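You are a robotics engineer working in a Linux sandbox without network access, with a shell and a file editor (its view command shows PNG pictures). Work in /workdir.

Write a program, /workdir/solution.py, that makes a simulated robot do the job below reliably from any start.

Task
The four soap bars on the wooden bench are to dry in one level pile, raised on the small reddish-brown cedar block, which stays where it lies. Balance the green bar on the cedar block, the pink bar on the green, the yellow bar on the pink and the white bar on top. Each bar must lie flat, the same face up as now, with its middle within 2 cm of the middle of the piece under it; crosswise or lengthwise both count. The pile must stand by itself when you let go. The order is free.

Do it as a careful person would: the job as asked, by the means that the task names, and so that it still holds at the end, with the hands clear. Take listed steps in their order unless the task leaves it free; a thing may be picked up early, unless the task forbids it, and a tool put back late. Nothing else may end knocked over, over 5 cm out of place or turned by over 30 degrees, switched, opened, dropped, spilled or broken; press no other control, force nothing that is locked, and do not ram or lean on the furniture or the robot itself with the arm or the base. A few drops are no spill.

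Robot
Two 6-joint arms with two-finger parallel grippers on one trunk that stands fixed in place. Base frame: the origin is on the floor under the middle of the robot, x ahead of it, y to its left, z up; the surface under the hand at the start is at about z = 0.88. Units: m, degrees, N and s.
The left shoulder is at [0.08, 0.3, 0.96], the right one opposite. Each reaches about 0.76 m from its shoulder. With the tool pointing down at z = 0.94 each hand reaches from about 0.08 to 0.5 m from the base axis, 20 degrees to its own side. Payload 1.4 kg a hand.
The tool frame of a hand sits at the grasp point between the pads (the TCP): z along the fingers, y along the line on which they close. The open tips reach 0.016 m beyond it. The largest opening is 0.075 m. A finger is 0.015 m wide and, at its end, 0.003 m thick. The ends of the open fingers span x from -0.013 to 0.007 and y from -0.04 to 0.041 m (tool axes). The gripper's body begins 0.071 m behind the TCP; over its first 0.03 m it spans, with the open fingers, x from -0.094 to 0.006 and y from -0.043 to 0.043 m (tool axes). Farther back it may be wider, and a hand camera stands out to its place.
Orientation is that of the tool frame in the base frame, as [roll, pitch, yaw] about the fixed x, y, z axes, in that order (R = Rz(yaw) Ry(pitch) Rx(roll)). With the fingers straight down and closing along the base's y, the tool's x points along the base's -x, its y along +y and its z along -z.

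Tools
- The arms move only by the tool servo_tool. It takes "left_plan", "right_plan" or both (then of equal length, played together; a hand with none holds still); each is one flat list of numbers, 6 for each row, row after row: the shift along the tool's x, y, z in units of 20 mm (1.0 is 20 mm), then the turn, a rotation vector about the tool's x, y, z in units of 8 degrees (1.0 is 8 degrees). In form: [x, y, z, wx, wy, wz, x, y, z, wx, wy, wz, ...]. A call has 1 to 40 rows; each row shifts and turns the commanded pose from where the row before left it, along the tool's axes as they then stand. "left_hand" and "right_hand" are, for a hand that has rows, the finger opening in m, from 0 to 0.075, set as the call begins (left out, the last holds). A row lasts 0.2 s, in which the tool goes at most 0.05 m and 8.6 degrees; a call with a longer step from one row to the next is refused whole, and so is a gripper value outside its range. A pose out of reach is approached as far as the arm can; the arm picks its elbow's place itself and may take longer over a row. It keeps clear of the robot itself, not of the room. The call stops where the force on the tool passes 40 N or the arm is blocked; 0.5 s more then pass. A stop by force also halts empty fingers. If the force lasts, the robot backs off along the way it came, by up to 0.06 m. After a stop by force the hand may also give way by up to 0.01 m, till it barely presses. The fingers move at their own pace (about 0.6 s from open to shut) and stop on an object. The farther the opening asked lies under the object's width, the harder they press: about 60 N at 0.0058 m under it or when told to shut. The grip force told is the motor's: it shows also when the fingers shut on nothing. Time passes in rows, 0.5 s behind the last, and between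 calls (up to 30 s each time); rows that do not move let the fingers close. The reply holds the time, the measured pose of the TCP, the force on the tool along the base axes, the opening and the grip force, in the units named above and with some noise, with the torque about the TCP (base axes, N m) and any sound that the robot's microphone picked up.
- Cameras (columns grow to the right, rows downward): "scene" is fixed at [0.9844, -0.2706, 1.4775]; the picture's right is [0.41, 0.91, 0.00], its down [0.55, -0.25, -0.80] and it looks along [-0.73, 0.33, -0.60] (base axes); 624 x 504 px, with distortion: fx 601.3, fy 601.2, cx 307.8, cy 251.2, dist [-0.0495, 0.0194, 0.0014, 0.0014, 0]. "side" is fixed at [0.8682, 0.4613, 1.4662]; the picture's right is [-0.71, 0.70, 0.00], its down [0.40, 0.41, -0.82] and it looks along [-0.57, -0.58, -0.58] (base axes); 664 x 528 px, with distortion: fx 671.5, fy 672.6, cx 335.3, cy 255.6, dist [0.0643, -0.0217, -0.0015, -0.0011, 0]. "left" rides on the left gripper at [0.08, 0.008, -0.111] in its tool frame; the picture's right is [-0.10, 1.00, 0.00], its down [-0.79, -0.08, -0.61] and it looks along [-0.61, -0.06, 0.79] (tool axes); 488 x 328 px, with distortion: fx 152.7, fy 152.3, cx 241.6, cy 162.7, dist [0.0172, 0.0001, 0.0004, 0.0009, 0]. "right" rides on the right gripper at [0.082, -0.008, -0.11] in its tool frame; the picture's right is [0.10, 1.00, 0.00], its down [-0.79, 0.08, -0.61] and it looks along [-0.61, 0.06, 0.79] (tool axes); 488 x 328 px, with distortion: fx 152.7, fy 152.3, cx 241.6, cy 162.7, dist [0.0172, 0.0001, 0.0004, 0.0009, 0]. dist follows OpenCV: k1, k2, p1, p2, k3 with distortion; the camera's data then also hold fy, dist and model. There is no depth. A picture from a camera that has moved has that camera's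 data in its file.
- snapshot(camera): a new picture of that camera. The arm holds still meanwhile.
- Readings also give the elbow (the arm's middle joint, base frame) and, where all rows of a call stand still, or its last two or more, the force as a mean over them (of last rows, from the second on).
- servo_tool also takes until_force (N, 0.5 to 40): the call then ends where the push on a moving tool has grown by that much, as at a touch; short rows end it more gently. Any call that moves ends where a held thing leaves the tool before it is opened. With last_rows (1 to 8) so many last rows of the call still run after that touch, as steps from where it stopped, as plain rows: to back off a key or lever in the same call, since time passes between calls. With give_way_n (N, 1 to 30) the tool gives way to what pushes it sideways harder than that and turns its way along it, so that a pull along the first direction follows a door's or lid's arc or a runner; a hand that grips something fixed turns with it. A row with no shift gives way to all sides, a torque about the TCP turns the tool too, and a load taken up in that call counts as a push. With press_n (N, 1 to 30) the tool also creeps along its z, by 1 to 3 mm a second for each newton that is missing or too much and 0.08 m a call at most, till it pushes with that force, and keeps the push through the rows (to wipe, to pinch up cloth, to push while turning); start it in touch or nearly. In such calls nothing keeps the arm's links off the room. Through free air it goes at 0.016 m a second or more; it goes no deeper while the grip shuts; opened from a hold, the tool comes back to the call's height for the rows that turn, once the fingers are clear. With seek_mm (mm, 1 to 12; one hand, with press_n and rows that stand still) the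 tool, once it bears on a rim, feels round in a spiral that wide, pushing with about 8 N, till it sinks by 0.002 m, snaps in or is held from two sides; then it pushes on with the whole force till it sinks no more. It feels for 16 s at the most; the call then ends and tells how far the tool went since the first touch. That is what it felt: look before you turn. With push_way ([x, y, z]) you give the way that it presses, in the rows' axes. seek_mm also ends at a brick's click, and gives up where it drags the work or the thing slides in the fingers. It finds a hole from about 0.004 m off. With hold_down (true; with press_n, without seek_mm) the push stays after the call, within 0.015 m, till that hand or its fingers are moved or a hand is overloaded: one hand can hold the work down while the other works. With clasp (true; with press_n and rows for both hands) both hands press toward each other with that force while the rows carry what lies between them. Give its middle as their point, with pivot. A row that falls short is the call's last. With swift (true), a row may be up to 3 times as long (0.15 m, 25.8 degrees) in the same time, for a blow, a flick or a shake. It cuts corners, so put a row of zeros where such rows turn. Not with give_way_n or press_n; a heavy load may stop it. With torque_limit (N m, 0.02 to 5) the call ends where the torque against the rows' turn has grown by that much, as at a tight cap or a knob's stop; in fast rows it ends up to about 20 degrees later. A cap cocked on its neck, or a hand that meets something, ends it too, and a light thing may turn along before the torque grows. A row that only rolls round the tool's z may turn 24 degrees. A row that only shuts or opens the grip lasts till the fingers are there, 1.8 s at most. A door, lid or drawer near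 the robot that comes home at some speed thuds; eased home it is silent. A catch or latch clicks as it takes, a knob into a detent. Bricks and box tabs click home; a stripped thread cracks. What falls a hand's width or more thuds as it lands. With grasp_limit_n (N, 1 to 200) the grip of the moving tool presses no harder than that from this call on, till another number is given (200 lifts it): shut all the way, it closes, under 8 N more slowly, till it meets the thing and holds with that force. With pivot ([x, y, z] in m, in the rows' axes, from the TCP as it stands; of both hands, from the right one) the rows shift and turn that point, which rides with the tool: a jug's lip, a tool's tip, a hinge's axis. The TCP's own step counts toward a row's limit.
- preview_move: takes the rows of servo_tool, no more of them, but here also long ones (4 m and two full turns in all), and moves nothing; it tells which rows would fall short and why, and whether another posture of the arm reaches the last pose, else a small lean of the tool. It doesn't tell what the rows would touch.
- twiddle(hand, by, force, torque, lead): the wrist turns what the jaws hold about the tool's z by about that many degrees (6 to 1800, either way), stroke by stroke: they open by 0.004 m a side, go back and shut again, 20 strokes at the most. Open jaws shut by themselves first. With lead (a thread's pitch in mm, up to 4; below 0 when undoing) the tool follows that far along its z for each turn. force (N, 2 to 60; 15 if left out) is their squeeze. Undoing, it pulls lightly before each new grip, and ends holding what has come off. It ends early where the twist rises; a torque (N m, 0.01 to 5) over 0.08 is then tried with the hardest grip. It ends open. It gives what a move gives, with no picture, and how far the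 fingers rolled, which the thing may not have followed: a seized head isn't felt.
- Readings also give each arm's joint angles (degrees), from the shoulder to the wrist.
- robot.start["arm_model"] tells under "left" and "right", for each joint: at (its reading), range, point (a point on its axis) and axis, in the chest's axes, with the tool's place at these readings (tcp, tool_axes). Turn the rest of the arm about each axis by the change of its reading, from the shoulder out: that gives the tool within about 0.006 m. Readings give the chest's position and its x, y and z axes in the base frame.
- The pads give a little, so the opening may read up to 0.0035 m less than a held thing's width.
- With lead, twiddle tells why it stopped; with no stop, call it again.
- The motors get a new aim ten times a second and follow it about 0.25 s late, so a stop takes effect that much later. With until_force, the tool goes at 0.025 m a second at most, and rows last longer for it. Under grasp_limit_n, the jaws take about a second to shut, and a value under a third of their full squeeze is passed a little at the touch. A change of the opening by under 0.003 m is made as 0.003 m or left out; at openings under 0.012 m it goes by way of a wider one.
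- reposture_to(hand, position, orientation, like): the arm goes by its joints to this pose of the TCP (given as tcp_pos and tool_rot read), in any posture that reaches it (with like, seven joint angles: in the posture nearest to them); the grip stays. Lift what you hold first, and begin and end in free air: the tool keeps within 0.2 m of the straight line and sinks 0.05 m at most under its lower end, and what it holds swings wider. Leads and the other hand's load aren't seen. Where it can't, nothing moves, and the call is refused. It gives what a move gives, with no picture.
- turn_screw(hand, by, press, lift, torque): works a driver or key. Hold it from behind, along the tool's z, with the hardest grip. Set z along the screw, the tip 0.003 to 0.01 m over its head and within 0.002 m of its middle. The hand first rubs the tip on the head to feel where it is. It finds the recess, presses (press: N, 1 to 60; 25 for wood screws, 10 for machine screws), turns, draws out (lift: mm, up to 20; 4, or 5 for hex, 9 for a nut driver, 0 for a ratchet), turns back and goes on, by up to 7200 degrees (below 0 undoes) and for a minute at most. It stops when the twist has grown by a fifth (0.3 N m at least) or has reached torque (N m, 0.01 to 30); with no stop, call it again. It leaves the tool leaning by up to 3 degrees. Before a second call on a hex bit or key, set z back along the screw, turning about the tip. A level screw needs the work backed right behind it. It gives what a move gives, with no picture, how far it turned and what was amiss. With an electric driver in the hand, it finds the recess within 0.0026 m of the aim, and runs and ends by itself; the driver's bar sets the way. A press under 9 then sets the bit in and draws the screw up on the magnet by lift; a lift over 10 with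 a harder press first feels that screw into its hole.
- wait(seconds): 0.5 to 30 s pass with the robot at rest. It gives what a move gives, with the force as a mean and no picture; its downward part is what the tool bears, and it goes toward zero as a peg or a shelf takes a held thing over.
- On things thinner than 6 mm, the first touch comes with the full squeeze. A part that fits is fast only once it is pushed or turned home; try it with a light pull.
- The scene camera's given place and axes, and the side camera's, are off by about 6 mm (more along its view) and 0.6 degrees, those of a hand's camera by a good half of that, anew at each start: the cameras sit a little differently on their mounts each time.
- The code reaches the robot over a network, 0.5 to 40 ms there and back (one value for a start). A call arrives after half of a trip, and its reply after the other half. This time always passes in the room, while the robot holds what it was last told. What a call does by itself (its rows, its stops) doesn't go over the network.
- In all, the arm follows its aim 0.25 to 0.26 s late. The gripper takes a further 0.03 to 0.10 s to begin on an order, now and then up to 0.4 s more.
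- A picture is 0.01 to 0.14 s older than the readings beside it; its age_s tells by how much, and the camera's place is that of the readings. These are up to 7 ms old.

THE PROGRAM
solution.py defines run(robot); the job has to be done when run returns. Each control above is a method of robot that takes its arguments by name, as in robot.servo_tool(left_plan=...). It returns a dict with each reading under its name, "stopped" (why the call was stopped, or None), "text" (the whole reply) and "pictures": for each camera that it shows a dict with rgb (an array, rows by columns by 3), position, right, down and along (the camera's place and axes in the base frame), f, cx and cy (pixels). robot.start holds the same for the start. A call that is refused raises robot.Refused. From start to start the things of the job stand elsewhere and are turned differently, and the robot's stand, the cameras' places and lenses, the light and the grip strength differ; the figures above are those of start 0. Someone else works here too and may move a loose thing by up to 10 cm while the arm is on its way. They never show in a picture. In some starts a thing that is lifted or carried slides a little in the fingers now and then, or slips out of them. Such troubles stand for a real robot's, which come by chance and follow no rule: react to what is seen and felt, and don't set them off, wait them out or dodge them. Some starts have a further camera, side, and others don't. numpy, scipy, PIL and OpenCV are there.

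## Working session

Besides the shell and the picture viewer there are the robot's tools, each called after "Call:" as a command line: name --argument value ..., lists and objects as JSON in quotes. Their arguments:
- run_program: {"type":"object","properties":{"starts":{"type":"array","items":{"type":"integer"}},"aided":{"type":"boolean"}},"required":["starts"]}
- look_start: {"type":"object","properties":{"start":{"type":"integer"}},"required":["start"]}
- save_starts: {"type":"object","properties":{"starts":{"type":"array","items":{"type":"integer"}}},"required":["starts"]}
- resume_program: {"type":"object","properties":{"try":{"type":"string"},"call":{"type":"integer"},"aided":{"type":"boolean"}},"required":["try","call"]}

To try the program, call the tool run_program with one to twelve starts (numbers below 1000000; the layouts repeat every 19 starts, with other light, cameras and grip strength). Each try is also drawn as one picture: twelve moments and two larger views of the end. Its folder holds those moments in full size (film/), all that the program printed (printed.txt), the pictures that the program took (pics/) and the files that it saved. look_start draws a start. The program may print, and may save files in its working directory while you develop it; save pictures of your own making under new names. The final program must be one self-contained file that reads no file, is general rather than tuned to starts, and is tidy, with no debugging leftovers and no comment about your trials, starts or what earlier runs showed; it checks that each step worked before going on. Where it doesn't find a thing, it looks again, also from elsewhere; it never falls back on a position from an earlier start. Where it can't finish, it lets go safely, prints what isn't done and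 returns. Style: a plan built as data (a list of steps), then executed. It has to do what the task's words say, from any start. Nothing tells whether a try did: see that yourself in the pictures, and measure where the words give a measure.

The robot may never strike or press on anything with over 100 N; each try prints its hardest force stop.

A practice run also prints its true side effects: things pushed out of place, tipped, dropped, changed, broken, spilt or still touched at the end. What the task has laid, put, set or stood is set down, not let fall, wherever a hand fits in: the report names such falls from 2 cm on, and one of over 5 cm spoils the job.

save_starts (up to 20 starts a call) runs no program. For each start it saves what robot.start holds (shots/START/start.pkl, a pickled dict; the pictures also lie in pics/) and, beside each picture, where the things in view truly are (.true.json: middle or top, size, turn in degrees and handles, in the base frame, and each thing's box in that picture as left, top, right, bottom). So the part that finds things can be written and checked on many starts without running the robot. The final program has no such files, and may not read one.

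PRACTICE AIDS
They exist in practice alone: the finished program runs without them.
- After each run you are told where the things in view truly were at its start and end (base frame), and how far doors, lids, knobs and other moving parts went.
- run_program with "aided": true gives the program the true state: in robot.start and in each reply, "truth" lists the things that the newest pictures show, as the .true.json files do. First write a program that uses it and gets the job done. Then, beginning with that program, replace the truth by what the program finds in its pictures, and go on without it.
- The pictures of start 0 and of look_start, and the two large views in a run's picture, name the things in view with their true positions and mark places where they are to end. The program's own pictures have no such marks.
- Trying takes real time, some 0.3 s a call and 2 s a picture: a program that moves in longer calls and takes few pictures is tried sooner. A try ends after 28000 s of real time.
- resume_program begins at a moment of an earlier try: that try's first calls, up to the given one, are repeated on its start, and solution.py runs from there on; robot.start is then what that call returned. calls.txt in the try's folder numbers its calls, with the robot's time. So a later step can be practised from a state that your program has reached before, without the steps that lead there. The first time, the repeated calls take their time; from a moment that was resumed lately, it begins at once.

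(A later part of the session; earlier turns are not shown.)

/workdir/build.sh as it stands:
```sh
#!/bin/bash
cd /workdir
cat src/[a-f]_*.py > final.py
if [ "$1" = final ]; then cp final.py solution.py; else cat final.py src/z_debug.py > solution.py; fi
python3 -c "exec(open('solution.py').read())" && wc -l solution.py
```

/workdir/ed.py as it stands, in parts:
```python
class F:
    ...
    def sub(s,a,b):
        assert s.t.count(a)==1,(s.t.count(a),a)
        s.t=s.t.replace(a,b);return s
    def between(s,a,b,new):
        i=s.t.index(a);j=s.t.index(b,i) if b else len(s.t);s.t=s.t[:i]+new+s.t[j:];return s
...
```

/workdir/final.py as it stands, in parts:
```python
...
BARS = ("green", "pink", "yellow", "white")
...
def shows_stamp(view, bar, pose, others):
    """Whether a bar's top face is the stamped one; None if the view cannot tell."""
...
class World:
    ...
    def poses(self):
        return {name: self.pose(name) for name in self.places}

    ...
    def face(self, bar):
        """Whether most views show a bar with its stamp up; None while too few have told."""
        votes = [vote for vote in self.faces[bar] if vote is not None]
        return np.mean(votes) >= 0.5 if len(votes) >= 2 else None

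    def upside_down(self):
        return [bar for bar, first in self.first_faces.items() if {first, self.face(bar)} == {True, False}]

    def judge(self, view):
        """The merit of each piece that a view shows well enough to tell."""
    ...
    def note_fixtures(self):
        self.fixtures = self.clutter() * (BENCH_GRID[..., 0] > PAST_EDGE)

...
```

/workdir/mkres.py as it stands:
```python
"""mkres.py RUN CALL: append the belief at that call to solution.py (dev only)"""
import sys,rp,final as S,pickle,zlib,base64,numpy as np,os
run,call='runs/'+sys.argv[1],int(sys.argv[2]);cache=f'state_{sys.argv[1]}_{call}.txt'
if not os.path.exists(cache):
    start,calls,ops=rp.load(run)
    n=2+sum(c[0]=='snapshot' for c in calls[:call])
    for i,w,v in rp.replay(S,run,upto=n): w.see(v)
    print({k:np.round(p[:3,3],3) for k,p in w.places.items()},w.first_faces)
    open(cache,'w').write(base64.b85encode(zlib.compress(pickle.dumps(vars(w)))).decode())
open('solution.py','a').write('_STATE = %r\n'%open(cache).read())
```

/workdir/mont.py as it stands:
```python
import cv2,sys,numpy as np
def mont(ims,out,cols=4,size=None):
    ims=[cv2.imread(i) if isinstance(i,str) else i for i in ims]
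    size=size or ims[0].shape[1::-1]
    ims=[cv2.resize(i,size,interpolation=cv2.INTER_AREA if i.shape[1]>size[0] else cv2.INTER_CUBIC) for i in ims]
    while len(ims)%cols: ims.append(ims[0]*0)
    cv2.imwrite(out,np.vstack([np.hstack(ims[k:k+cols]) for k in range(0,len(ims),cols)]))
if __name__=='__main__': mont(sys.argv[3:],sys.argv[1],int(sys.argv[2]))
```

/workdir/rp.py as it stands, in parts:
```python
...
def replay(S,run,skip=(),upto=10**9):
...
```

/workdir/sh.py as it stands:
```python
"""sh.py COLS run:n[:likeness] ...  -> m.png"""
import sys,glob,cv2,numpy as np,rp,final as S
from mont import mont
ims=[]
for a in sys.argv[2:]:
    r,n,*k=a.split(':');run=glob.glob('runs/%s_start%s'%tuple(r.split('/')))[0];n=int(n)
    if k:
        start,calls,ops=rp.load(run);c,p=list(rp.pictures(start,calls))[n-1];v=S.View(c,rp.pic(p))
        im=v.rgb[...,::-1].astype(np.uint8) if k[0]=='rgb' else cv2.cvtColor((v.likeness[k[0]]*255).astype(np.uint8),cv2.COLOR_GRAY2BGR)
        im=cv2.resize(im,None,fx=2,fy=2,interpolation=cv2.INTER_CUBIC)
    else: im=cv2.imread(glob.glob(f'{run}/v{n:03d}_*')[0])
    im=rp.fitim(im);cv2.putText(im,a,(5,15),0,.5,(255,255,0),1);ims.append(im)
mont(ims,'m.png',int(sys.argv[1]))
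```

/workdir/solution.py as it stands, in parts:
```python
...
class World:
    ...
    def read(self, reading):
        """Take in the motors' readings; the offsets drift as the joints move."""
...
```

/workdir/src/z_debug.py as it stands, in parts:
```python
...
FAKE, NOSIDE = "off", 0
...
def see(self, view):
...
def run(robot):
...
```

View /workdir/m.png

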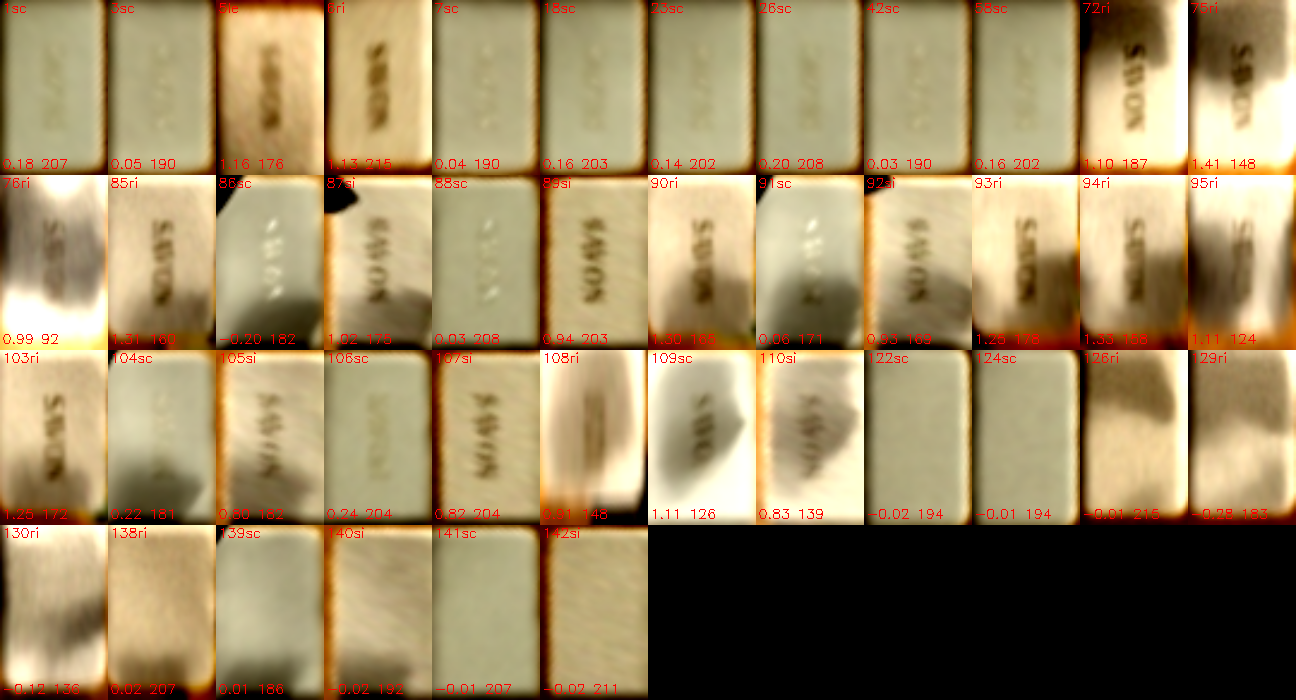

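```bash
cd /workdir; cat ed.py; grep -n "faces\|\.face(\|upside_down\|shows_stamp" src/*.py mkres.py t_*.py | grep -v "^t_face"; cat src/d_plan.py
```

```text
class F:
    def __init__(s,n): s.p=__import__('glob').glob(f'/workdir/src/{n}_*.py')[0];s.t=open(s.p).read()
    def sub(s,a,b):
        assert s.t.count(a)==1,(s.t.count(a),a)
        s.t=s.t.replace(a,b);return s
    def between(s,a,b,new):
        i=s.t.index(a);j=s.t.index(b,i) if b else len(s.t);s.t=s.t[:i]+new+s.t[j:];return s
    def __enter__(s): return s
    def __exit__(s,*e):
        if e[0] is None: open(s.p,'w').write(s.t)
src/b_see.py:302:def shows_stamp(view, bar, pose, others):
src/c_world.py:23:        self.faces = {bar: [] for bar in BARS}  # whether it showed its stamp, for each view since a bar was found
src/c_world.py:24:        self.first_faces = {}  # the verdict of those views when a bar was first taken
src/c_world.py:102:        self.first_faces.setdefault(name, self.face(name))
src/c_world.py:214:        votes = [vote for vote in self.faces[bar] if vote is not None]
src/c_world.py:217:    def upside_down(self):
src/c_world.py:218:        return [bar for bar, first in self.first_faces.items() if {first, self.face(bar)} == {True, False}]
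src/c_world.py:240:        options = list(candidates(view, name, others, name in self.first_faces))
src/c_world.py:283:                self.faces[name] = []
src/c_world.py:289:                self.faces[name].append(shows_stamp(view, name, self.places[name], self.poses()))
src/d_plan.py:109:        self.upside_down = world.upside_down()
src/d_plan.py:213:        return self.to_other_face(bar, poses) if bar in self.upside_down else self.to_pile(bar, poses)
src/d_plan.py:249:        upright = {name: pose for name, pose in poses.items() if name not in self.upside_down}
src/f_work.py:110:        if step.action == ("pile" if step.bar in self.world.upside_down() else "turn"):
src/f_work.py:202:        """Grip a standing bar by its faces, lean it past its balance and let go."""
src/f_work.py:285:    undone = [bar for bar in BARS if bar not in standing or bar in world.upside_down()]
src/z_debug.py:45:    s += " faces " + " ".join(n[0] + "".join("?" if v is None else "+" if v else "-" for v in self.faces[n][-4:]) for n in BARS)
mkres.py:8:    print({k:np.round(p[:3,3],3) for k,p in w.places.items()},w.first_faces)
t_turn.py:14:    T[bar]=p;w.places=dict(T);w.upside_down=lambda:[bar]


# ---------------------------------------------------------------- the plan

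PAD = np.array([-0.003, 0, 0.008])
TIP_GAP = 0.005
CENTRED = 0.011
# Turned this far and set on its end, a lying bar goes on over by itself; so does a standing one.
TURN_OVER, LEAN_OVER = 116 * DEG, 38 * DEG
EASY_ROOM = np.array([15, 15, 35, 15, 15, 15]) * DEG


@dataclass(frozen=True)
class Grip:
    """How the hand stands to a bar: from which end, how tilted, leaning and skewed, how far behind its middle."""
    end: int
    tilt: int
    lean: int = 0
    skew: int = 0
    back: float = 0.0
    opening: float = WIDE_OPEN

    def on_bar(self):
        axes = pointing((self.end + self.skew) * DEG, self.tilt * DEG, self.lean * DEG)
        lowest = min((finger_points(self.opening, side) @ axes[2]).min() for side in (1, -1))
        x, y, _ = axes @ PAD
        height = (0.003 if self.lean else TIP_GAP) - HALF[BARS[0]][2] - lowest
        return frame(axes, (-self.back * np.cos(self.end * DEG) - x, -y, height))

    @property
    def in_hand(self):
        """Where the bar lies in the tool's frame once the jaws have lined it up."""
        return inv(self.on_bar) @ frame(rot_z(self.skew * DEG))

    @property
    def cost(self):
        return (abs(self.tilt - 25) / 25 + max(0, self.tilt - 40) / 14 + abs(self.lean) / 3 + abs(self.skew) / 6
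                + 40 * abs(self.back) + 50 * (WIDE_OPEN - self.opening))


@dataclass(frozen=True)
class Step:
    """One thing to do with a bar: "pile" it, "shift" it on the bench, "turn" it over, or "lay" it down."""
    action: str
    bar: str
    hand: str
    grip: Grip
    start: np.ndarray
    goal: np.ndarray
    cost: float = 0.0

    @property
    def onto(self):
        return under(self.bar) if self.action == "pile" else None


@dataclass(frozen=True)
class Margins:
    """Room to keep from loose bars, from the pile and from the joints' limits; the turns allowed on the pile."""
    bar: float
    pile: float
    joint: float
    turns: range


ROOMY = Margins(0.007, 0.016, 3 * DEG, range(0, 360, 90))
TIGHT = Margins(0.004, 0.008, 1 * DEG, range(0, 360, 90))
ASKEW = Margins(0.004, 0.008, 1 * DEG, range(0, 360, 15))
LEAST = Margins(0.001, 0.004, -2 * DEG, range(0, 360, 15))
PLAIN_GRIPS = sorted((Grip(*choice) for choice in itertools.product(
    (0, 180), range(5, 55, 5), (0,), (0,), (0, 0.009, 0.017), (WIDE_OPEN, 0.064))), key=lambda grip: grip.cost)
ALL_GRIPS = sorted((Grip(*choice) for choice in itertools.product(
    (0, 180), (-15, 0, 15, 25, 35, 45), (0, -5, 5, -10, 10, -15, 15), (0, -8, 8, -15, 15, -22, 22),
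    (0, -0.012, 0.015), (WIDE_OPEN, 0.064))), key=lambda grip: grip.cost)
TURNING_GRIPS = [Grip(end, 50, back=0.025, opening=opening) for end in (0, 180) for opening in (WIDE_OPEN, 0.064)]
LAYING_GRIPS = [Grip(*choice) for choice in itertools.product((0, 180), (0, 15, 30, 45), (0,), (0, -25, 25))]
SPOTS = box(np.arange(0.42, 0.55, 0.03), np.arange(-0.3, 0.31, 0.03), np.arange(-75, 91, 15) * DEG)


def under(bar):
    return PIECES[PIECES.index(bar) - 1]


def tool_at(bar, pose, grip):
    """The tool's pose for a grip: round a lying bar, or astride the top of a standing one."""
    if stands(pose):
        pose = frame(rot_z(np.arctan2(pose[0, 2], -pose[1, 2])), (*pose[:2, 3], top_of(bar, pose) - 0.008))
    return pose @ grip.on_bar


def piled(poses, tolerance=CENTRED):
    """The pieces that stand in the pile as they should, from the block up."""
    pile = [BLOCK] if BLOCK in poses else []
    for bar in BARS if pile else ():
        below = pile[-1]
        if (bar not in poses or slant_of(poses[bar]) > 5 * DEG or apart(poses[bar], poses[below]) > tolerance
                or abs(poses[bar][2, 3] - HALF[bar][2] - top_of(below, poses[below])) > 0.006):
            break
        pile.append(bar)
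    return pile


class Planner:
    """Chooses hands, grips and places that are within reach and keep given margins."""

    def __init__(self, world, margins, failed=()):
        self.offsets, self.margins, self.failed = world.offsets, margins, failed
        self.upside_down = world.upside_down()
        self.clearance = 0.004 * cv2.distanceTransform(1 - world.clutter(), cv2.DIST_L2, 3)

    def strain(self, hand, tool):
        """A cost that grows toward the joints' limits, and is infinite beyond them."""
        q = inverse(hand, tool) - self.offsets[hand]
        room = np.minimum(q - JOINT_LOW, JOINT_HIGH - q)
        return np.inf if room.min() < self.margins.joint else 2 * (np.maximum(0, 1 - room / EASY_ROOM) ** 2).sum()

    def crowding(self, points, poses, ignored):
        """The same for how near points of the hand and its load come to other things."""
        pile, cost = piled(poses), 0.0
        for name, pose in poses.items():
            if name not in ignored:
                margin = self.margins.pile if name in pile[1:] else self.margins.bar
                gap = gap_to(name, pose, points)
                cost += np.inf if gap < margin else max(0, 1 - (gap - margin) / 0.012)
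        low = points[(points[:, 2] < BENCH + 0.035) & (points[:, 0] > PAST_EDGE)]
        return cost + 4 * max(0, 1 - self.clearance[cells(low)].min(initial=1) / 0.012)

    def pick_cost(self, bar, hand, grip, poses):
        tool = tool_at(bar, poses[bar], grip)
        cost = grip.cost + self.strain(hand, tool)
        if cost == np.inf:
            return cost
        cost += sum(0.7 + (step.grip.tilt == grip.tilt) for step in self.failed if (step.bar, step.hand) == (bar, hand))
        points = carry(tool, hand_points(grip.opening))
        if points[:, 2].min() < BENCH or gap_to(bar, poses[bar], points) < 0.004:
            return np.inf
        beneath = [name for name in poses if rests_on(bar, poses[bar], name, poses[name])]
        return cost + self.crowding(points, poses, [bar] + beneath)

    def place_cost(self, bar, hand, in_hand, opening, goal, poses, ignored):
        tool = goal @ inv(in_hand)
        cost = self.strain(hand, tool)
        if cost == np.inf:
            return cost
        points = carry(tool, hand_points(opening))
        if points[:, 2].min() < lowest_of(bar, goal) - 0.002:
            return np.inf
        return cost + self.crowding(np.vstack([points, carry(goal, underside(bar))]), poses, [bar] + ignored)

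    def best_on_pile(self, bar, hand, in_hand, opening, poses):
        """The cost and pose of the best way to lay a bar on the pile."""
        below = list(PIECES[:PIECES.index(bar)])
        goals = [pile_goal(bar, poses, yaw_of(poses[below[-1]]) + turn * DEG) for turn in self.margins.turns]
        costs = [self.place_cost(bar, hand, in_hand, opening, goal, poses, below) + 3 * (turn % 90 > 0)
                 for goal, turn in zip(goals, self.margins.turns)]
        return min(costs), goals[int(np.argmin(costs))] if min(costs) < np.inf else None

    def to_pile(self, bar, poses):
        """The best step that takes a bar straight to the pile, or None."""
        best, step = np.inf, None
        for grip, hand in itertools.product(PLAIN_GRIPS, HANDS):
            cost = self.pick_cost(bar, hand, grip, poses) if grip.cost < best else np.inf
            if cost < best:
                more, goal = self.best_on_pile(bar, hand, grip.in_hand, grip.opening, poses)
                if cost + more < best:
                    best = cost + more
                    step = Step("pile", bar, hand, grip, poses[bar], goal, best)
        return step

    def free_spots(self, bar, poses):
        """Poses on bare wood with room around them, the nearest and roomiest first."""
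        halo, spots = underside(bar) * (1.3, 1.6, 1), []
        for x, y, yaw in SPOTS:
            goal = lying(bar, x, y, yaw)
            points = carry(goal, halo)
            if self.clearance[cells(points)].all():
                room = min(gap_to(name, pose, points) - (0.035 if name in piled(poses) else 0)
                           for name, pose in poses.items() if name != bar)
                if room > self.margins.bar:
                    spots.append((apart(goal, poses[bar]) - 3 * min(room, 0.03) + 0.03 * abs(yaw), goal))
        return [goal for _, goal in sorted(spots, key=lambda spot: spot[0])]

    def to_other_face(self, bar, poses):
        """A step that stands a bar on its end so that it topples onto a free spot, turned over; or None."""
        picks = [(self.pick_cost(bar, hand, grip, poses), hand, grip) for grip in TURNING_GRIPS for hand in HANDS]
        cost, hand, grip = min(picks, key=lambda pick: pick[0])
        for spot, way in itertools.product(self.free_spots(bar, poses) if cost < np.inf else (), (0, np.pi)):
            goal = spot @ frame(rot_z(way)) @ frame(rot_y(TURN_OVER) @ rot_z(grip.end * DEG), (-0.025, 0, 0))
            goal = on_bench(bar, goal)
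            if self.place_cost(bar, hand, grip.in_hand, grip.opening, goal, poses, []) < 0.7:
                return Step("turn", bar, hand, grip, poses[bar], goal, cost)
        return None

    def to_flat(self, bar, poses):
        """A step that leans a standing bar over to where there is room, or None."""
        steps, pose = [], poses[bar]
        for grip, hand, side in itertools.product(LAYING_GRIPS, HANDS, (1, -1)):
            tool = tool_at(bar, pose, grip)
            way = side * tool[:3, 1]
            foot = frame(rot_z(np.arctan2(way[1], way[0])), (*pose[:2, 3], BENCH)) @ shift(HALF[bar][2])
            goal = foot @ frame(rot_y(LEAN_OVER), (0, 0, 0.003)) @ inv(foot) @ pose
            landing = corners(bar, foot @ frame(rot_y(90 * DEG)) @ inv(foot) @ pose)
            cost = (self.pick_cost(bar, hand, grip, poses) + min(20, self.crowding(landing, poses, [bar]))
                    + self.place_cost(bar, hand, inv(tool) @ pose, grip.opening, goal, poses, []))
            if cost < np.inf:
                steps.append(Step("lay", bar, hand, grip, pose, goal, cost))
        return min(steps, key=lambda step: step.cost, default=None)

    def onward(self, bar, poses):
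        if stands(poses[bar]):
            return self.to_flat(bar, poses)
        return self.to_other_face(bar, poses) if bar in self.upside_down else self.to_pile(bar, poses)

    def best_on_bench(self, bar, hand, in_hand, opening, poses, spots):
        """A near spot that the hand reaches and from which the bar can easily go on to the pile."""
        pile = {BLOCK: poses[BLOCK]}
        for lower in BARS[:BARS.index(bar)]:
            pile[lower] = pile_goal(lower, pile, yaw_of(pile[BLOCK]))
        reached = (goal for goal in itertools.chain(spots, (goal @ frame(rot_z(np.pi)) for goal in spots))
                   if self.place_cost(bar, hand, in_hand, opening, goal, poses, []) < 1)
        reached = list(itertools.islice(reached, 60))
        onward = filter(None, (self.onward(bar, {**poses, **pile, bar: goal}) for goal in reached))
        onward = list(itertools.islice(onward, 20))
        if onward:
            return min(onward, key=lambda step: step.cost + 5 * apart(step.start, poses[bar])).start
        return min(reached, key=lambda goal: apart(goal, poses[BLOCK]), default=None)

    def to_bench(self, bar, poses):
        """A step that takes a bar, with any grip, to a handier place on the bench, or None."""
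        if stands(poses[bar]) or any(rests_on(name, pose, bar, poses[bar]) for name, pose in poses.items()):
            return None
        picks = []
        for grip in ALL_GRIPS:
            if picks and grip.cost > min(pick[0] for pick in picks):
                break
            costs = [(self.pick_cost(bar, hand, grip, poses), hand, grip) for hand in HANDS]
            picks += [pick for pick in costs if pick[0] < np.inf]
        spots = self.free_spots(bar, poses) if picks else []
        for _, hand, grip in sorted(picks, key=lambda pick: pick[0])[:4]:
            goal = self.best_on_bench(bar, hand, grip.in_hand, grip.opening, poses, spots)
            if goal is not None:
                return Step("shift", bar, hand, grip, poses[bar], goal)
        return None

    def stacking(self, poses):
        """Steps straight to the pile, or up to one that rights a bar; and the bar that stops them, if any."""
        steps, poses = [], dict(poses)
        upright = {name: pose for name, pose in poses.items() if name not in self.upside_down}
        for bar in BARS[len(piled(upright)) - 1:]:
            on_top = [name for name in BARS if name != bar and any(
                rests_on(name, poses[name], lower, poses[lower]) for lower in (bar, under(bar)))]
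            step = None if on_top else self.onward(bar, poses)
            if step is None:
                return steps, max(on_top, key=lambda name: poses[name][2, 3], default=bar)
            steps.append(step)
            if step.action != "pile":
                break
            poses[bar] = step.goal
        return steps, None

    def plan(self, poses):
        """Steps that first shift awkward bars and then build the pile, and whether they finish it."""
        shifts, poses = [], dict(poses)
        while True:
            steps, stuck = self.stacking(poses)
            if stuck is None or len(shifts) == 6:
                return shifts + steps, stuck is None
            moved = [step.bar for step in shifts]
            loose = [bar for bar in BARS if (bar == stuck or bar not in piled(poses))
                     and apart(poses[bar], poses[stuck]) < 0.16]
            loose.sort(key=lambda bar: (moved.count(bar), apart(poses[bar], poses[stuck])))
            step = next(filter(None, (self.to_bench(bar, poses) for bar in loose if moved.count(bar) < 2)), None)
            if step is None:
                return steps, False
            shifts.append(step)
            poses[step.bar] = step.goal


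def pile_goal(bar, poses, yaw):
    """A bar's place on the pile: between the middles of the block and of the piece under it."""
    below = poses[under(bar)]
    return lying(bar, *(below[:2, 3] + poses[BLOCK][:2, 3]) / 2, yaw, top_of(under(bar), below))


def make_plan(world, failed):
    """The list of steps from the present state on, with roomy margins where they allow the job."""
    for margins in (ROOMY, TIGHT, ASKEW):
        steps, complete = Planner(world, margins, failed).plan(world.poses())
        if complete:
            break
    return steps
```

```bash
cd /workdir; cat src/a_geom.py src/e_arm.py
```

```text
"""Pile four soap bars on the cedar block.

The hand readings are off by some degrees, so one filter fits the pieces, the
cameras and the arms' joint offsets to the outlines that the cameras see.  A plan
is a list of moves, each taking one bar with one grip to one place; it is made
anew from the pictures whenever a move has ended otherwise than planned.
"""
import contextlib
import copy
import functools
import itertools
from dataclasses import dataclass, replace

import cv2
import numpy as np
from numpy.linalg import inv, norm
from scipy.spatial.transform import Rotation

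BENCH = 0.88
BLOCK = "cedar"
BARS = ("green", "pink", "yellow", "white")
PIECES = (BLOCK,) + BARS
HALF = {name: np.array([0.040, 0.026, 0.013]) for name in BARS}
HALF[BLOCK] = np.array([0.030, 0.018, 0.008])
ROUNDING = {name: 0.003 if name == BLOCK else 0.010 for name in PIECES}
HANDS = {"left": 1, "right": -1}
BAR_WIDTH, WIDE_OPEN = 2 * HALF[BARS[0]][1], 0.075
DEG = np.pi / 180


class Setback(Exception):
    """A step did not go as planned."""


class Slip(Setback):
    """A bar has left the fingers."""


# ---------------------------------------------------------------- geometry

def frame(rotation=np.eye(3), origin=(0, 0, 0)):
    pose = np.eye(4)
    pose[:3, :3], pose[:3, 3] = rotation, origin
    return pose


def shift(x=0.0, y=0.0, z=0.0):
    return frame(origin=(x, y, z))


def twist(step):
    return frame(Rotation.from_rotvec(step[3:]).as_matrix(), step[:3])


def untwist(pose):
    return np.r_[pose[:3, 3], Rotation.from_matrix(pose[:3, :3]).as_rotvec()]


def rot_x(angle):
    c, s = np.cos(angle), np.sin(angle)
    return np.array([[1, 0, 0], [0, c, -s], [0, s, c]])


def rot_y(angle):
    c, s = np.cos(angle), np.sin(angle)
    return np.array([[c, 0, s], [0, 1, 0], [-s, 0, c]])


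def rot_z(angle):
    c, s = np.cos(angle), np.sin(angle)
    return np.array([[c, -s, 0], [s, c, 0], [0, 0, 1]])


def carry(pose, points):
    return points @ pose[:3, :3].T + pose[:3, 3]


def local(pose, points):
    return (points - pose[:3, 3]) @ pose[:3, :3]


def yaw_of(pose):
    return np.arctan2(pose[1, 0], pose[0, 0])


def slant_of(pose):
    return np.arccos(min(1.0, abs(pose[2, 2])))


def apart(one, other):
    return norm(one[:2, 3] - other[:2, 3])


def lying(name, x, y, yaw, floor=BENCH):
    return frame(rot_z(yaw), (x, y, floor + HALF[name][2]))


def lowest_of(name, pose):
    return pose[2, 3] - np.abs(pose[2, :3]) @ (HALF[name] - ROUNDING[name]) - ROUNDING[name]


def top_of(name, pose):
    return pose[2, 3] + HALF[name][np.abs(pose[2, :3]).argmax()]


def on_bench(name, pose):
    return shift(z=BENCH - lowest_of(name, pose)) @ pose


def stands(pose):
    """Whether a piece is on an edge or an end."""
    return slant_of(pose) > 50 * DEG


def box(xs, ys, zs):
    return np.array(list(itertools.product(xs, ys, zs)), float)


def distance_to(name, pose, points):
    """Signed distance of points from a piece, which is a rounded box."""
    beyond = np.abs(local(pose, points)) - HALF[name] + ROUNDING[name]
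    return norm(np.maximum(beyond, 0), axis=-1) + np.minimum(beyond.max(-1), 0) - ROUNDING[name]


def gap_to(name, pose, points):
    """The least distance of points from a piece and from the space under it."""
    lifted = np.c_[points[:, :2], np.maximum(points[:, 2], pose[2, 3])]
    return distance_to(name, pose, lifted).min()


def corners(name, pose):
    return carry(pose, box(*np.outer(HALF[name], (-1, 1))))


def underside(name):
    """Points under a piece's outline, in its own frame."""
    x, y, z = HALF[name]
    points = box(np.linspace(-x, x, 7), np.linspace(-y, y, 5), (-z,))
    points[(np.abs(points) > HALF[name] - 1e-6).all(1), :2] *= 0.91
    return points


def rests_on(name, pose, other, other_pose):
    return (pose[2, 3] > top_of(other, other_pose)
            and gap_to(other, other_pose, carry(pose, underside(name))) < 0.006)


# ---------------------------------------------------------------- the arms

UPPER_ARM, FOREARM, WRIST_LINK = 0.264, 0.2522, 0.074
SHOULDER_OUT, ELBOW_STRAIGHT = 0.02, 13.76 * DEG
WRIST_IN_TOOL = np.array([-0.044, 0, -0.1663])
JOINT_LOW = np.array([-100, -60, 26, -82, -75, -112]) * DEG
JOINT_HIGH = np.array([100, 112, 150, 82, 75, 112]) * DEG
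# Cuts across a finger: z, x from, x to, thickness.
FINGER = ((0.016, -0.008, 0.006, 0.003), (0.008, -0.014, 0.007, 0.004),
          (-0.003, -0.021, 0.007, 0.005), (-0.015, -0.029, 0.007, 0.008),
          (-0.027, -0.035, 0.007, 0.013), (-0.041, -0.045, 0.007, 0.019),
          (-0.055, -0.055, 0.007, 0.026))
PALM = box(np.linspace(-0.094, 0.007, 5), np.linspace(-0.07, 0.07, 7), (-0.055, -0.085))
RACKS = box((-0.094, -0.065), (-0.095, 0.095), (-0.06, -0.08))
CAMERA = box((-0.013, 0.013), (-0.02, 0, 0.02), (-0.013, 0, 0.013)) @ rot_y(38 * DEG) + (0.087, 0, -0.12)
STALK = box(np.linspace(0, 0.07, 5), (-0.012, 0.012), (-0.11, -0.13))
HOUSING = box((-0.08, -0.044, -0.008), (-0.035, 0, 0.035), (-0.11, -0.14, -0.17, -0.2))
# The rim of a finger as the hand's camera sees it, y counted from the pad.
FINGER_RIM = 0.001 * np.array([(-13, 0, 10), (-9, 0, 13.5), (-5, 0, 16), (0, 0, 16.5), (6, 1, 15), (6, 2.3, 12),
                               (6, 3.5, 7), (6, 4.5, -1), (6, 5.8, -8), (6, 7.8, -15)])


def arm_base(hand):
    return np.array([0.06, 0.3 * HANDS[hand], 0.96])


def chain(hand, q):
    """The tool's pose, and a point on each joint's axis with that axis."""
    swing = rot_z(q[0])
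    pitched = swing @ rot_y(q[1] + q[2] + q[3])
    tool = pitched @ rot_x(q[4]) @ rot_z(q[5])
    shoulder = arm_base(hand) + SHOULDER_OUT * swing[:, 0]
    elbow = shoulder + UPPER_ARM * swing @ rot_y(q[1])[:, 2]
    bend = elbow + FOREARM * swing @ rot_y(q[1] + q[2] - ELBOW_STRAIGHT)[:, 2]
    wrist = bend + WRIST_LINK * pitched[:, 2]
    points = np.array([arm_base(hand), shoulder, elbow, bend, wrist, wrist])
    axes = np.array([swing[:, 2], *[swing[:, 1]] * 3, pitched[:, 0], tool[:, 2]])
    return frame(tool, wrist - tool @ WRIST_IN_TOOL), points, axes


def forward(hand, q):
    return chain(hand, q)[0]


def inverse(hand, tool):
    """Joint angles for a tool pose; beyond reach the elbow comes out straight."""
    wrist = carry(tool, WRIST_IN_TOOL) - arm_base(hand)
    swing = np.arctan2(wrist[1], wrist[0])
    axes = rot_z(-swing) @ tool[:3, :3]
    pitch = np.arctan2(axes[0, 2], axes[2, 2]) % (2 * np.pi)
    out = np.hypot(wrist[0], wrist[1]) - SHOULDER_OUT - WRIST_LINK * np.sin(pitch)
    up = wrist[2] - WRIST_LINK * np.cos(pitch)
    cosine = (out ** 2 + up ** 2 - UPPER_ARM ** 2 - FOREARM ** 2) / (2 * UPPER_ARM * FOREARM)
    bend = np.arccos(min(1.0, max(-1.0, cosine)))
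    shoulder = np.arctan2(out, up) - np.arctan2(FOREARM * np.sin(bend), UPPER_ARM + FOREARM * np.cos(bend))
    elbow = bend + ELBOW_STRAIGHT
    return np.array([swing, shoulder, elbow, pitch - shoulder - elbow,
                     np.arcsin(-axes[1, 2]), np.arctan2(axes[1, 0], axes[1, 1])])


def raised(hand, q, height):
    """The posture in which the shoulder alone has lifted the tool by about that height."""
    tool, points, _ = chain(hand, q)
    return q - np.eye(6)[1] * height / norm(tool[:2, 3] - points[1, :2])


def finger_points(opening, side):
    return np.vstack([box(np.linspace(x0, x1, 3), side * (opening / 2 + np.array([0, thick])), (z,))
                      for z, x0, x1, thick in FINGER])


@functools.lru_cache(maxsize=None)
def hand_points(opening):
    return np.vstack([finger_points(opening, 1), finger_points(opening, -1), PALM, RACKS, CAMERA, STALK, HOUSING])


def pointing(yaw, tilt, lean=0.0):
    """Tool axes: down, the tips swung forward by tilt and sideways by lean."""
    return rot_z(yaw) @ rot_x(lean) @ rot_y(np.pi - tilt)


# ---------------------------------------------------------------- moving

ROW_SHIFT, ROW_TURN, MOST_ROWS = 0.02, 8 * DEG, 40
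# How far friction keeps each joint behind its aim, and over how long a move that builds up.
JOINT_PLAY = np.array([0.15, 0.7, 0.35, 0.25, 0.25, 0.3]) * DEG
PLAY_TRAVEL = np.array([0.2, 0.1, 3, 3, 0.5, 0.5]) * DEG
PLAY_FADING = np.array([0.8, 1, 0.4, 0.4, 0.8, 0.8])
LIMIT_SLACK = np.array([5, 5, 4, 3, 5, 4]) * DEG


class Arm:
    """Takes one arm to true postures, in spite of its offsets, its sag and its joints' friction."""

    def __init__(self, robot, world, hand):
        self.robot, self.world, self.hand = robot, world, hand
        self.aim = world.joints[hand]
        self.sag, self.play = np.zeros(6), JOINT_PLAY.copy()
        self.way = np.zeros(6)  # toward which side each joint was last driven, from -1 to 1
        self.opening = WIDE_OPEN

    def reachable(self, q):
        offsets = self.world.offsets[self.hand]
        return np.clip(q - offsets, JOINT_LOW - LIMIT_SLACK, JOINT_HIGH + LIMIT_SLACK) + offsets

    def posture_for(self, tool):
        return self.reachable(inverse(self.hand, tool))

    def serve(self, rows, **options):
        """Play rows, and raise a setback if the call was refused or stopped."""
        plan = [float(value) for row in rows for value in row]
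        try:
            reply = self.robot.servo_tool(**{self.hand + "_plan": plan, self.hand + "_hand": self.opening}, **options)
        except self.robot.Refused as refusal:
            self.aim = self.world.joints[self.hand]
            raise Setback(f"a move of the {self.hand} arm was refused ({refusal})")
        self.world.read(reply)
        if reply["stopped"] or "out of reach" in reply["text"]:
            self.aim, self.way = self.world.joints[self.hand], np.zeros(6)
        self.check_load()
        if reply["stopped"]:
            raise Setback(f"the {self.hand} arm was {reply['stopped']}")

    def check_load(self):
        """Raise a setback if the jaws no longer stand at the width of the bar that they should hold."""
        bar = self.world.held
        if self.world.holder == self.hand and self.opening == 0 and self.world.widths[self.hand] < BAR_WIDTH - 0.008:
            self.world.lose(bar)
            raise Slip(f"the {bar} bar has slipped out")

    def follow(self, path, pace, learn=True):
        """Go through postures, at most pace metres a row, each joint led by what friction holds back."""
        start = here = self.world.joints[self.hand]
        before, self.way, rows = self.way, self.way * PLAY_FADING, []
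        for posture in path:
            target = self.reachable(posture) - self.world.offsets[self.hand]
            self.way, here = np.clip(self.way + (target - here) / PLAY_TRAVEL, -1, 1), target
            aim = np.clip(target + self.sag + self.way * self.play, JOINT_LOW - LIMIT_SLACK, JOINT_HIGH + LIMIT_SLACK)
            whole = untwist(inv(forward(self.hand, self.aim)) @ forward(self.hand, aim))
            count = 1 + int(max(norm(whole[:3]) / pace, norm(whole[3:]) / (6 * DEG)))
            tools = [forward(self.hand, q) for q in np.linspace(self.aim, aim, count + 1)]
            rows += [untwist(inv(one) @ other) / np.repeat((ROW_SHIFT, ROW_TURN), 3)
                     for one, other in zip(tools, tools[1:])]
            self.aim = aim
        rows.append(np.zeros(6))
        for part in np.array_split(rows, 1 + (len(rows) - 1) // MOST_ROWS):
            self.serve(part)
        if learn:
            self.learn(here - start, before)

    def learn(self, asked, before):
        """Adapt the sag, and the shoulder's play, to how far the joints have stayed behind their aims."""
        behind = self.aim - self.world.joints[self.hand] - self.sag - self.way * self.play
        behind = 0.7 * np.clip(behind, -1.5 * DEG, 1.5 * DEG)
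        if self.way[1] * before[1] < -0.9 and np.abs(asked).max() < 10 * DEG:
            play = np.clip(self.play[1] + 0.5 * self.way[1] * behind[1], 0.3 * JOINT_PLAY[1], 2 * JOINT_PLAY[1])
            behind[1] -= self.way[1] * (play - self.play[1])
            self.play[1] = play
        self.sag += behind

    def above(self, posture):
        """How much higher the tool is than in a posture."""
        return self.world.tool(self.hand)[2, 3] - forward(self.hand, posture)[2, 3]

    def aside(self, posture):
        """How far the tool is from the line down to a posture, a degree counting as a millimetre."""
        on_line = forward(self.hand, raised(self.hand, posture, self.above(posture)))
        error = untwist(inv(self.world.tool(self.hand)) @ on_line)
        return max(norm(error[:3]), 0.001 * norm(error[3:]) / DEG)

    def approach(self, posture, height, free=True):
        """Go to a height over a near posture; free tells that nothing will be touched there."""
        self.follow([raised(self.hand, posture, height)], 0.008, learn=free)

    def rise(self, height):
        self.follow([raised(self.hand, self.world.posture(self.hand), height)], 0.012)

    def set_jaws(self, opening, **options):
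        self.opening = opening
        self.serve(np.zeros((5, 6)), **options)

    def headroom(self, posture):
        """By how much a posture must be raised for hand and load to pass over everything."""
        body = hand_points(WIDE_OPEN)
        if self.world.holder == self.hand:
            body = np.vstack([body, carry(self.world.places[self.world.held], underside(self.world.held))])
        clutter = cv2.dilate(self.world.clutter(), np.ones((7, 7)))
        height = 0.0
        for _ in range(4):
            points = carry(forward(self.hand, raised(self.hand, posture, height)), body)
            floor = BENCH + np.where((clutter[cells(points)] > 0) & (points[:, 0] > PAST_EDGE), 0.055, 0.04)
            for name, pose in self.world.resting().items():
                level = np.c_[points[:, :2], np.full(len(points), pose[2, 3])]
                near = distance_to(name, pose, level) < 0.03
                floor[near] = np.maximum(floor[near], corners(name, pose)[:, 2].max() + 0.016)
            height += max(0.0, (floor - points[:, 2]).max())
        return min(height, 0.2)

    def travel(self, goal):
        """Go to a posture, or over it if it is low, passing over what lies on the way."""
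        start, goal = self.world.posture(self.hand), self.reachable(goal)
        pace = 0.022 if self.world.holder == self.hand else 0.03
        tools = np.array([forward(self.hand, q)[:3, 3] for q in np.linspace(start, goal, 9)])
        length = norm(np.diff(tools, axis=0), axis=1).sum()
        count = 1 + int(max(length / (0.7 * pace), np.abs(goal - start).max() / (5 * DEG)))
        line = np.linspace(start, goal, count + 1)
        needed = np.array([self.headroom(q) for q in line])
        steps = np.abs(np.arange(count + 1) - np.arange(count + 1)[:, None])
        heights = (needed - 0.7 * pace * np.maximum(steps - 1, 0)).max(1)
        if heights[0] > 0.006:
            self.rise(heights[0])
        self.follow([raised(self.hand, q, height) for q, height in zip(line[1:], heights[1:])], pace)
```

```bash
cd /workdir; python - <<'E'
from ed import F
with F('c') as c:
    c.sub('''        self.faces = {bar: [] for bar in BARS}  # whether it showed its stamp, for each view since a bar was found
        self.first_faces = {}  # the verdict of those views when a bar was first taken
''','''        self.faces = {}  # for each bar and camera, whether the stamp showed in each view since the bar was found
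        self.first_faces = {}  # that record of a bar when it was first taken
''')
    c.sub("self.first_faces.setdefault(name, self.face(name))","self.first_faces.setdefault(name, self.faces[name])")
    c.between("    def face(self, bar):","    def judge(self",'''    def upside_down(self):
        return [bar for bar, first in self.first_faces.items()
                if {stamp_up(first), stamp_up(self.faces[bar])} == {True, False}]

''')
    c.sub("                self.faces[name] = []\n","                self.faces[name] = {}\n")
    c.sub('''                self.faces[name].append(shows_stamp(view, name, self.places[name], self.poses()))
''','''                stamp = shows_stamp(view, name, self.places[name], self.poses())
                if stamp is not None:
                    self.faces[name].setdefault(view.camera, []).append(stamp)
''')
with F('b') as b:
    b.sub('''def possible(name, pose, others):''','''def stamp_up(record):
    """The verdict of each camera's views on that, or None.  Glare can hide a stamp, so two cameras must miss it."""
    sightings = sum(sum(votes) for votes in record.values() if np.mean(votes) >= 0.5)
    if sightings >= 2:
        return True
    return False if sightings == 0 and len(record) >= 2 else None


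def possible(name, pose, others):''')
with F('z') as z:
    z.sub('''" ".join(n[0] + "".join("?" if v is None else "+" if v else "-" for v in self.faces[n][-4:]) for n in BARS)''',
     '''" ".join(n[0] + {None: "?", True: "+", False: "-"}[stamp_up(self.faces.get(n, {}))] for n in BARS)''')
    z.sub('FAKE, NOSIDE = "off", 0','FAKE, NOSIDE = "", 0')
E
./build.sh final
cat > t_up.py <<'E'
import sys,rp,final as S,numpy as np,time
from multiprocessing import Pool
skip=('side',) if sys.argv[1]=='noside' else ()
def one(run):
    out=[];last=[]
    try:
      for i,w,v in rp.replay(S,run,skip):
        w.see(v)
        if i==6: w.note_fixtures()
        u=w.upside_down()
        if u!=last: out.append('%d:%s'%(i,','.join(u) or '-'));last=u
    except Exception as e: out.append('ERR %r'%e)
    f=lambda r:{None:'?',True:'+',False:'-'}[S.stamp_up(r)]+'('+' '.join('%s%d/%d'%(c[:2],sum(x),len(x)) for c,x in r.items() if sum(x)<len(x))+')'
    return '%s %s | '%(run[5:],' '.join(out))+' '.join(n[0]+f(r)+('' if r is w.faces[n] else '>'+f(w.faces[n])) for n,r in w.first_faces.items())
if __name__=='__main__':
    import cv2;cv2.setNumThreads(1)
    with Pool(2) as p:
        for s in p.imap(one,sys.argv[2:]): print(s,flush=True)
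E
time python t_up.py all runs/023_* runs/013_* runs/014_* runs/012_*
```

```text
1607 solution.py
023_start21 126:white | y+() g+() p+() w+(sc3/14)>-(sc0/4 ri0/4 si0/2)
023_start22  | p+()>+() g+() y+()>+() w+()
023_start28  | p+() g+() y+()>+() w+()
023_start29  | p+() g+() y+() w+()
013_start12 63:yellow | p+() g+() y+()>-(sc0/3 si0/5 le0/3 ri0/3) w+()
013_start16 48:yellow | g+() p+()>+() y+()>-(sc0/3 si0/4 ri0/2) w+()
013_start23  | g+() p+() y+() w+()>+(le0/1)
013_start24 48:yellow | g+() p+()>+() y+()>-(sc0/4 si0/2 ri0/4) w+()
013_start26  | w+() g+() p+() y+()>+()
013_start33  | g+()>?() p+() y+()>+(sc0/58)
013_start37 59:yellow | g+()>+() p+() y+()>-(sc0/4 si0/2 le0/6) w+(le1/2)
014_start12  | p+()>+() g+() y+()>+() w+()
014_start16  | g+()>+() p+() y+()>+() w+()>+()
014_start24  | g+()>+() p+() y+() w+()>?()
014_start37 50:yellow 64:- | g+() p+() y+()>+(si0/6 ri0/2 le0/2)
012_start12  | p+() g+() y+() w+()
012_start16  | g+() p+() y+() w+()
012_start20  | p+() g+() y+() w+()
012_start25  | g+() p+() y+() w+(sc10/11)
012_start26  | w?()
012_start27  | p+() g+() y+() w+()
012_start36  | w+() g+() p+() y+()
012_start4  | g+() p+() y+() w+()
real	7m13.544s
user	14m1.636s
sys	0m5.460s
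```

```bash
cd /workdir; grep -n -E "PLAN|SETBACK|NEW-|FAKE" runs/014_start37/log.txt | cut -c1-230 | head -40; cat runs/014_start37/printed.txt; python sh.py 3 014/37:62 014/37:63 014/37:64 014/37:65 014/37:66 014/37:67
```

```text
2:  see v001 scene t=0 c0.60 g1.00 p1.00 y1.00 w0.72 NEW-cedar[487.7  36.4 888. ] NEW-green[ 514.6 -134.5  893. ] NEW-pink[586.9  89.9 893. ] NEW-yellow[375.7 -62.6 893. ] NEW-white[675.4 -32.5 893. ] faces g+ p+ y+ w
3:  see v002 side t=0 c0.96 g1.00 p1.00 y1.00 w0.13 NEW-cedar[480.3  36.6 888. ] NEW-pink[580.2  90.7 893. ] NEW-yellow[368.  -62.7 893. ] faces g++ p++ y++ w
9:  see v004 side t=10 c0.88 g1.00 p1.00 y1.00 w1.00 NEW-white[391.  276.1 893. ] faces g++++ p++++ y++++ w+
12:  see v005 left t=15 c0.64 p1.00 y1.00 dtool [ 1.7  8.9 -3.6] NEW-cedar[472.9  36.9 888. ] NEW-pink[572.7  91.2 893. ] NEW-yellow[361.  -62.8 893. ] NEW-white[383.3 276.1 893. ] faces g++++ p+++? y+++? w+
25:PLAN gR25^ pL50^ yL25^ wL25^
112:FAKE DROP
114:SETBACK the yellow bar has slipped out
122:  see v049 scene t=128 p1.00 w0.76 y1.00 NEW-yellow[441.6 -76.8 893. ] faces g???? p+?++ y- w++++
124:PLAN yL50>
fake drop yellow [426.6  -5.1 979.6]
Setback: the yellow bar has slipped out.
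Not found: yellow.
Not found: yellow.
Not in place on the pile: yellow, white.
```

View /workdir/m.png

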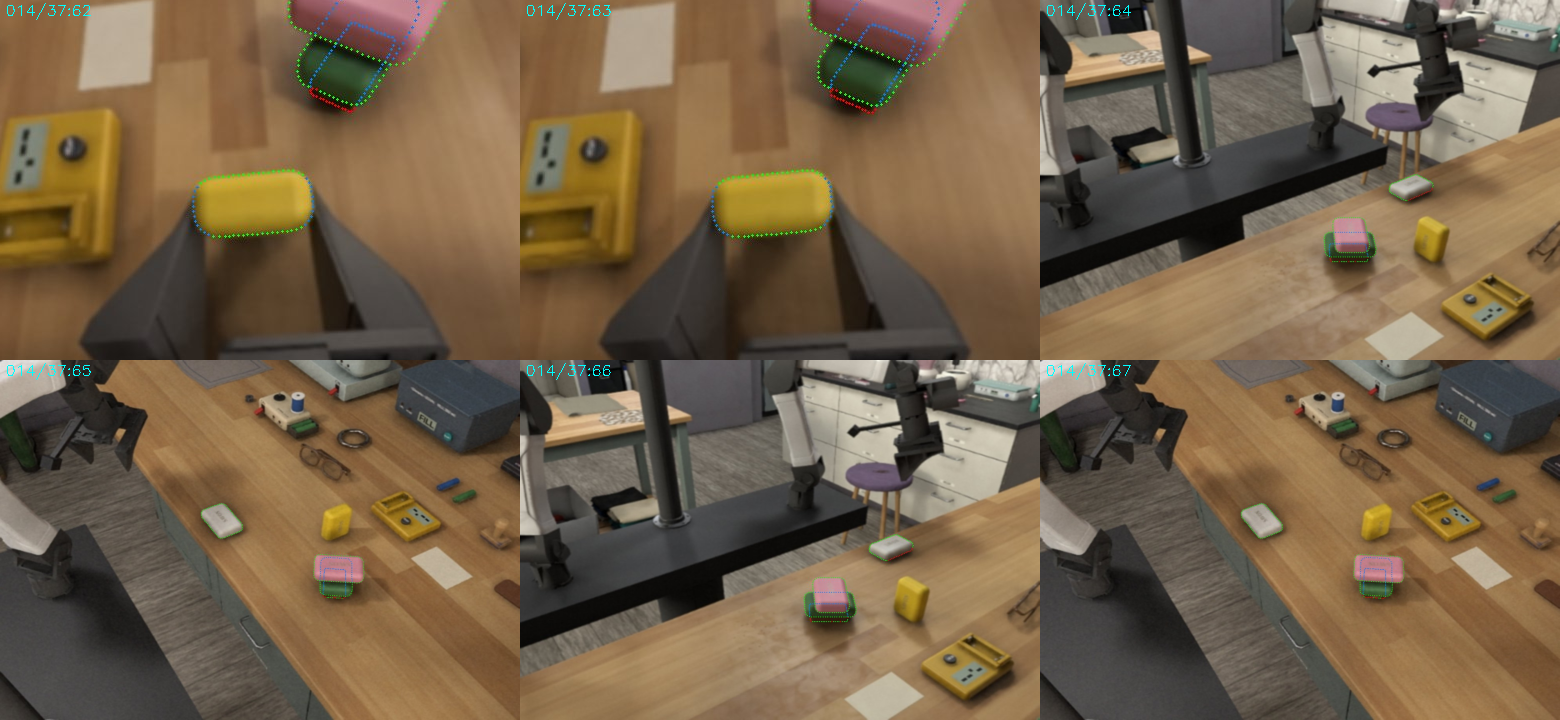

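```bash
cd /workdir; cp -r src src_v5; awk 'length>120{print FILENAME": "FNR": "length}' solution.py; python -m pyflakes solution.py 2>&1 | head; python - <<'E'
import ast,re
s=open('/workdir/solution.py').read();t=ast.parse(s)
names=set()
for n in ast.walk(t):
    if isinstance(n,(ast.FunctionDef,ast.ClassDef)): names.add(n.name)
    if isinstance(n,ast.Name) and isinstance(n.ctx,ast.Store): names.add(n.id)
    if isinstance(n,ast.Attribute) and isinstance(n.ctx,ast.Store): names.add(n.attr)
    if isinstance(n,ast.arg): names.add(n.arg)
    if isinstance(n,ast.alias): names.add((n.asname or n.name).split('.')[0])
print([n for n in sorted(names) if len(re.findall(r'\b'+n+r'\b',s))<2])
for f in ast.walk(t):
    if isinstance(f,ast.FunctionDef):
        loads={n.id for n in ast.walk(f) if isinstance(n,ast.Name) and isinstance(n.ctx,ast.Load)}
        st={n.id for n in ast.walk(f) if isinstance(n,ast.Name) and isinstance(n.ctx,ast.Store)}|{a.arg for a in f.args.args}
        u=st-loads-{'_','self'}
        if u: print(f.name,u)
print(re.findall(r'open\(|truth|pickle|imwrite',s))
E
grep -n "print(" solution.py
```

```text
python3.13: No module named pyflakes
['run']
[]
1398:            print("Not found: " + ", ".join(self.unsure(SEEN)) + ".")
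1594:                print(f"Setback: {setback}.")
1607:    print("Not in place on the pile: " + ", ".join(undone) + "." if undone else "The four bars stand on the block.")
```

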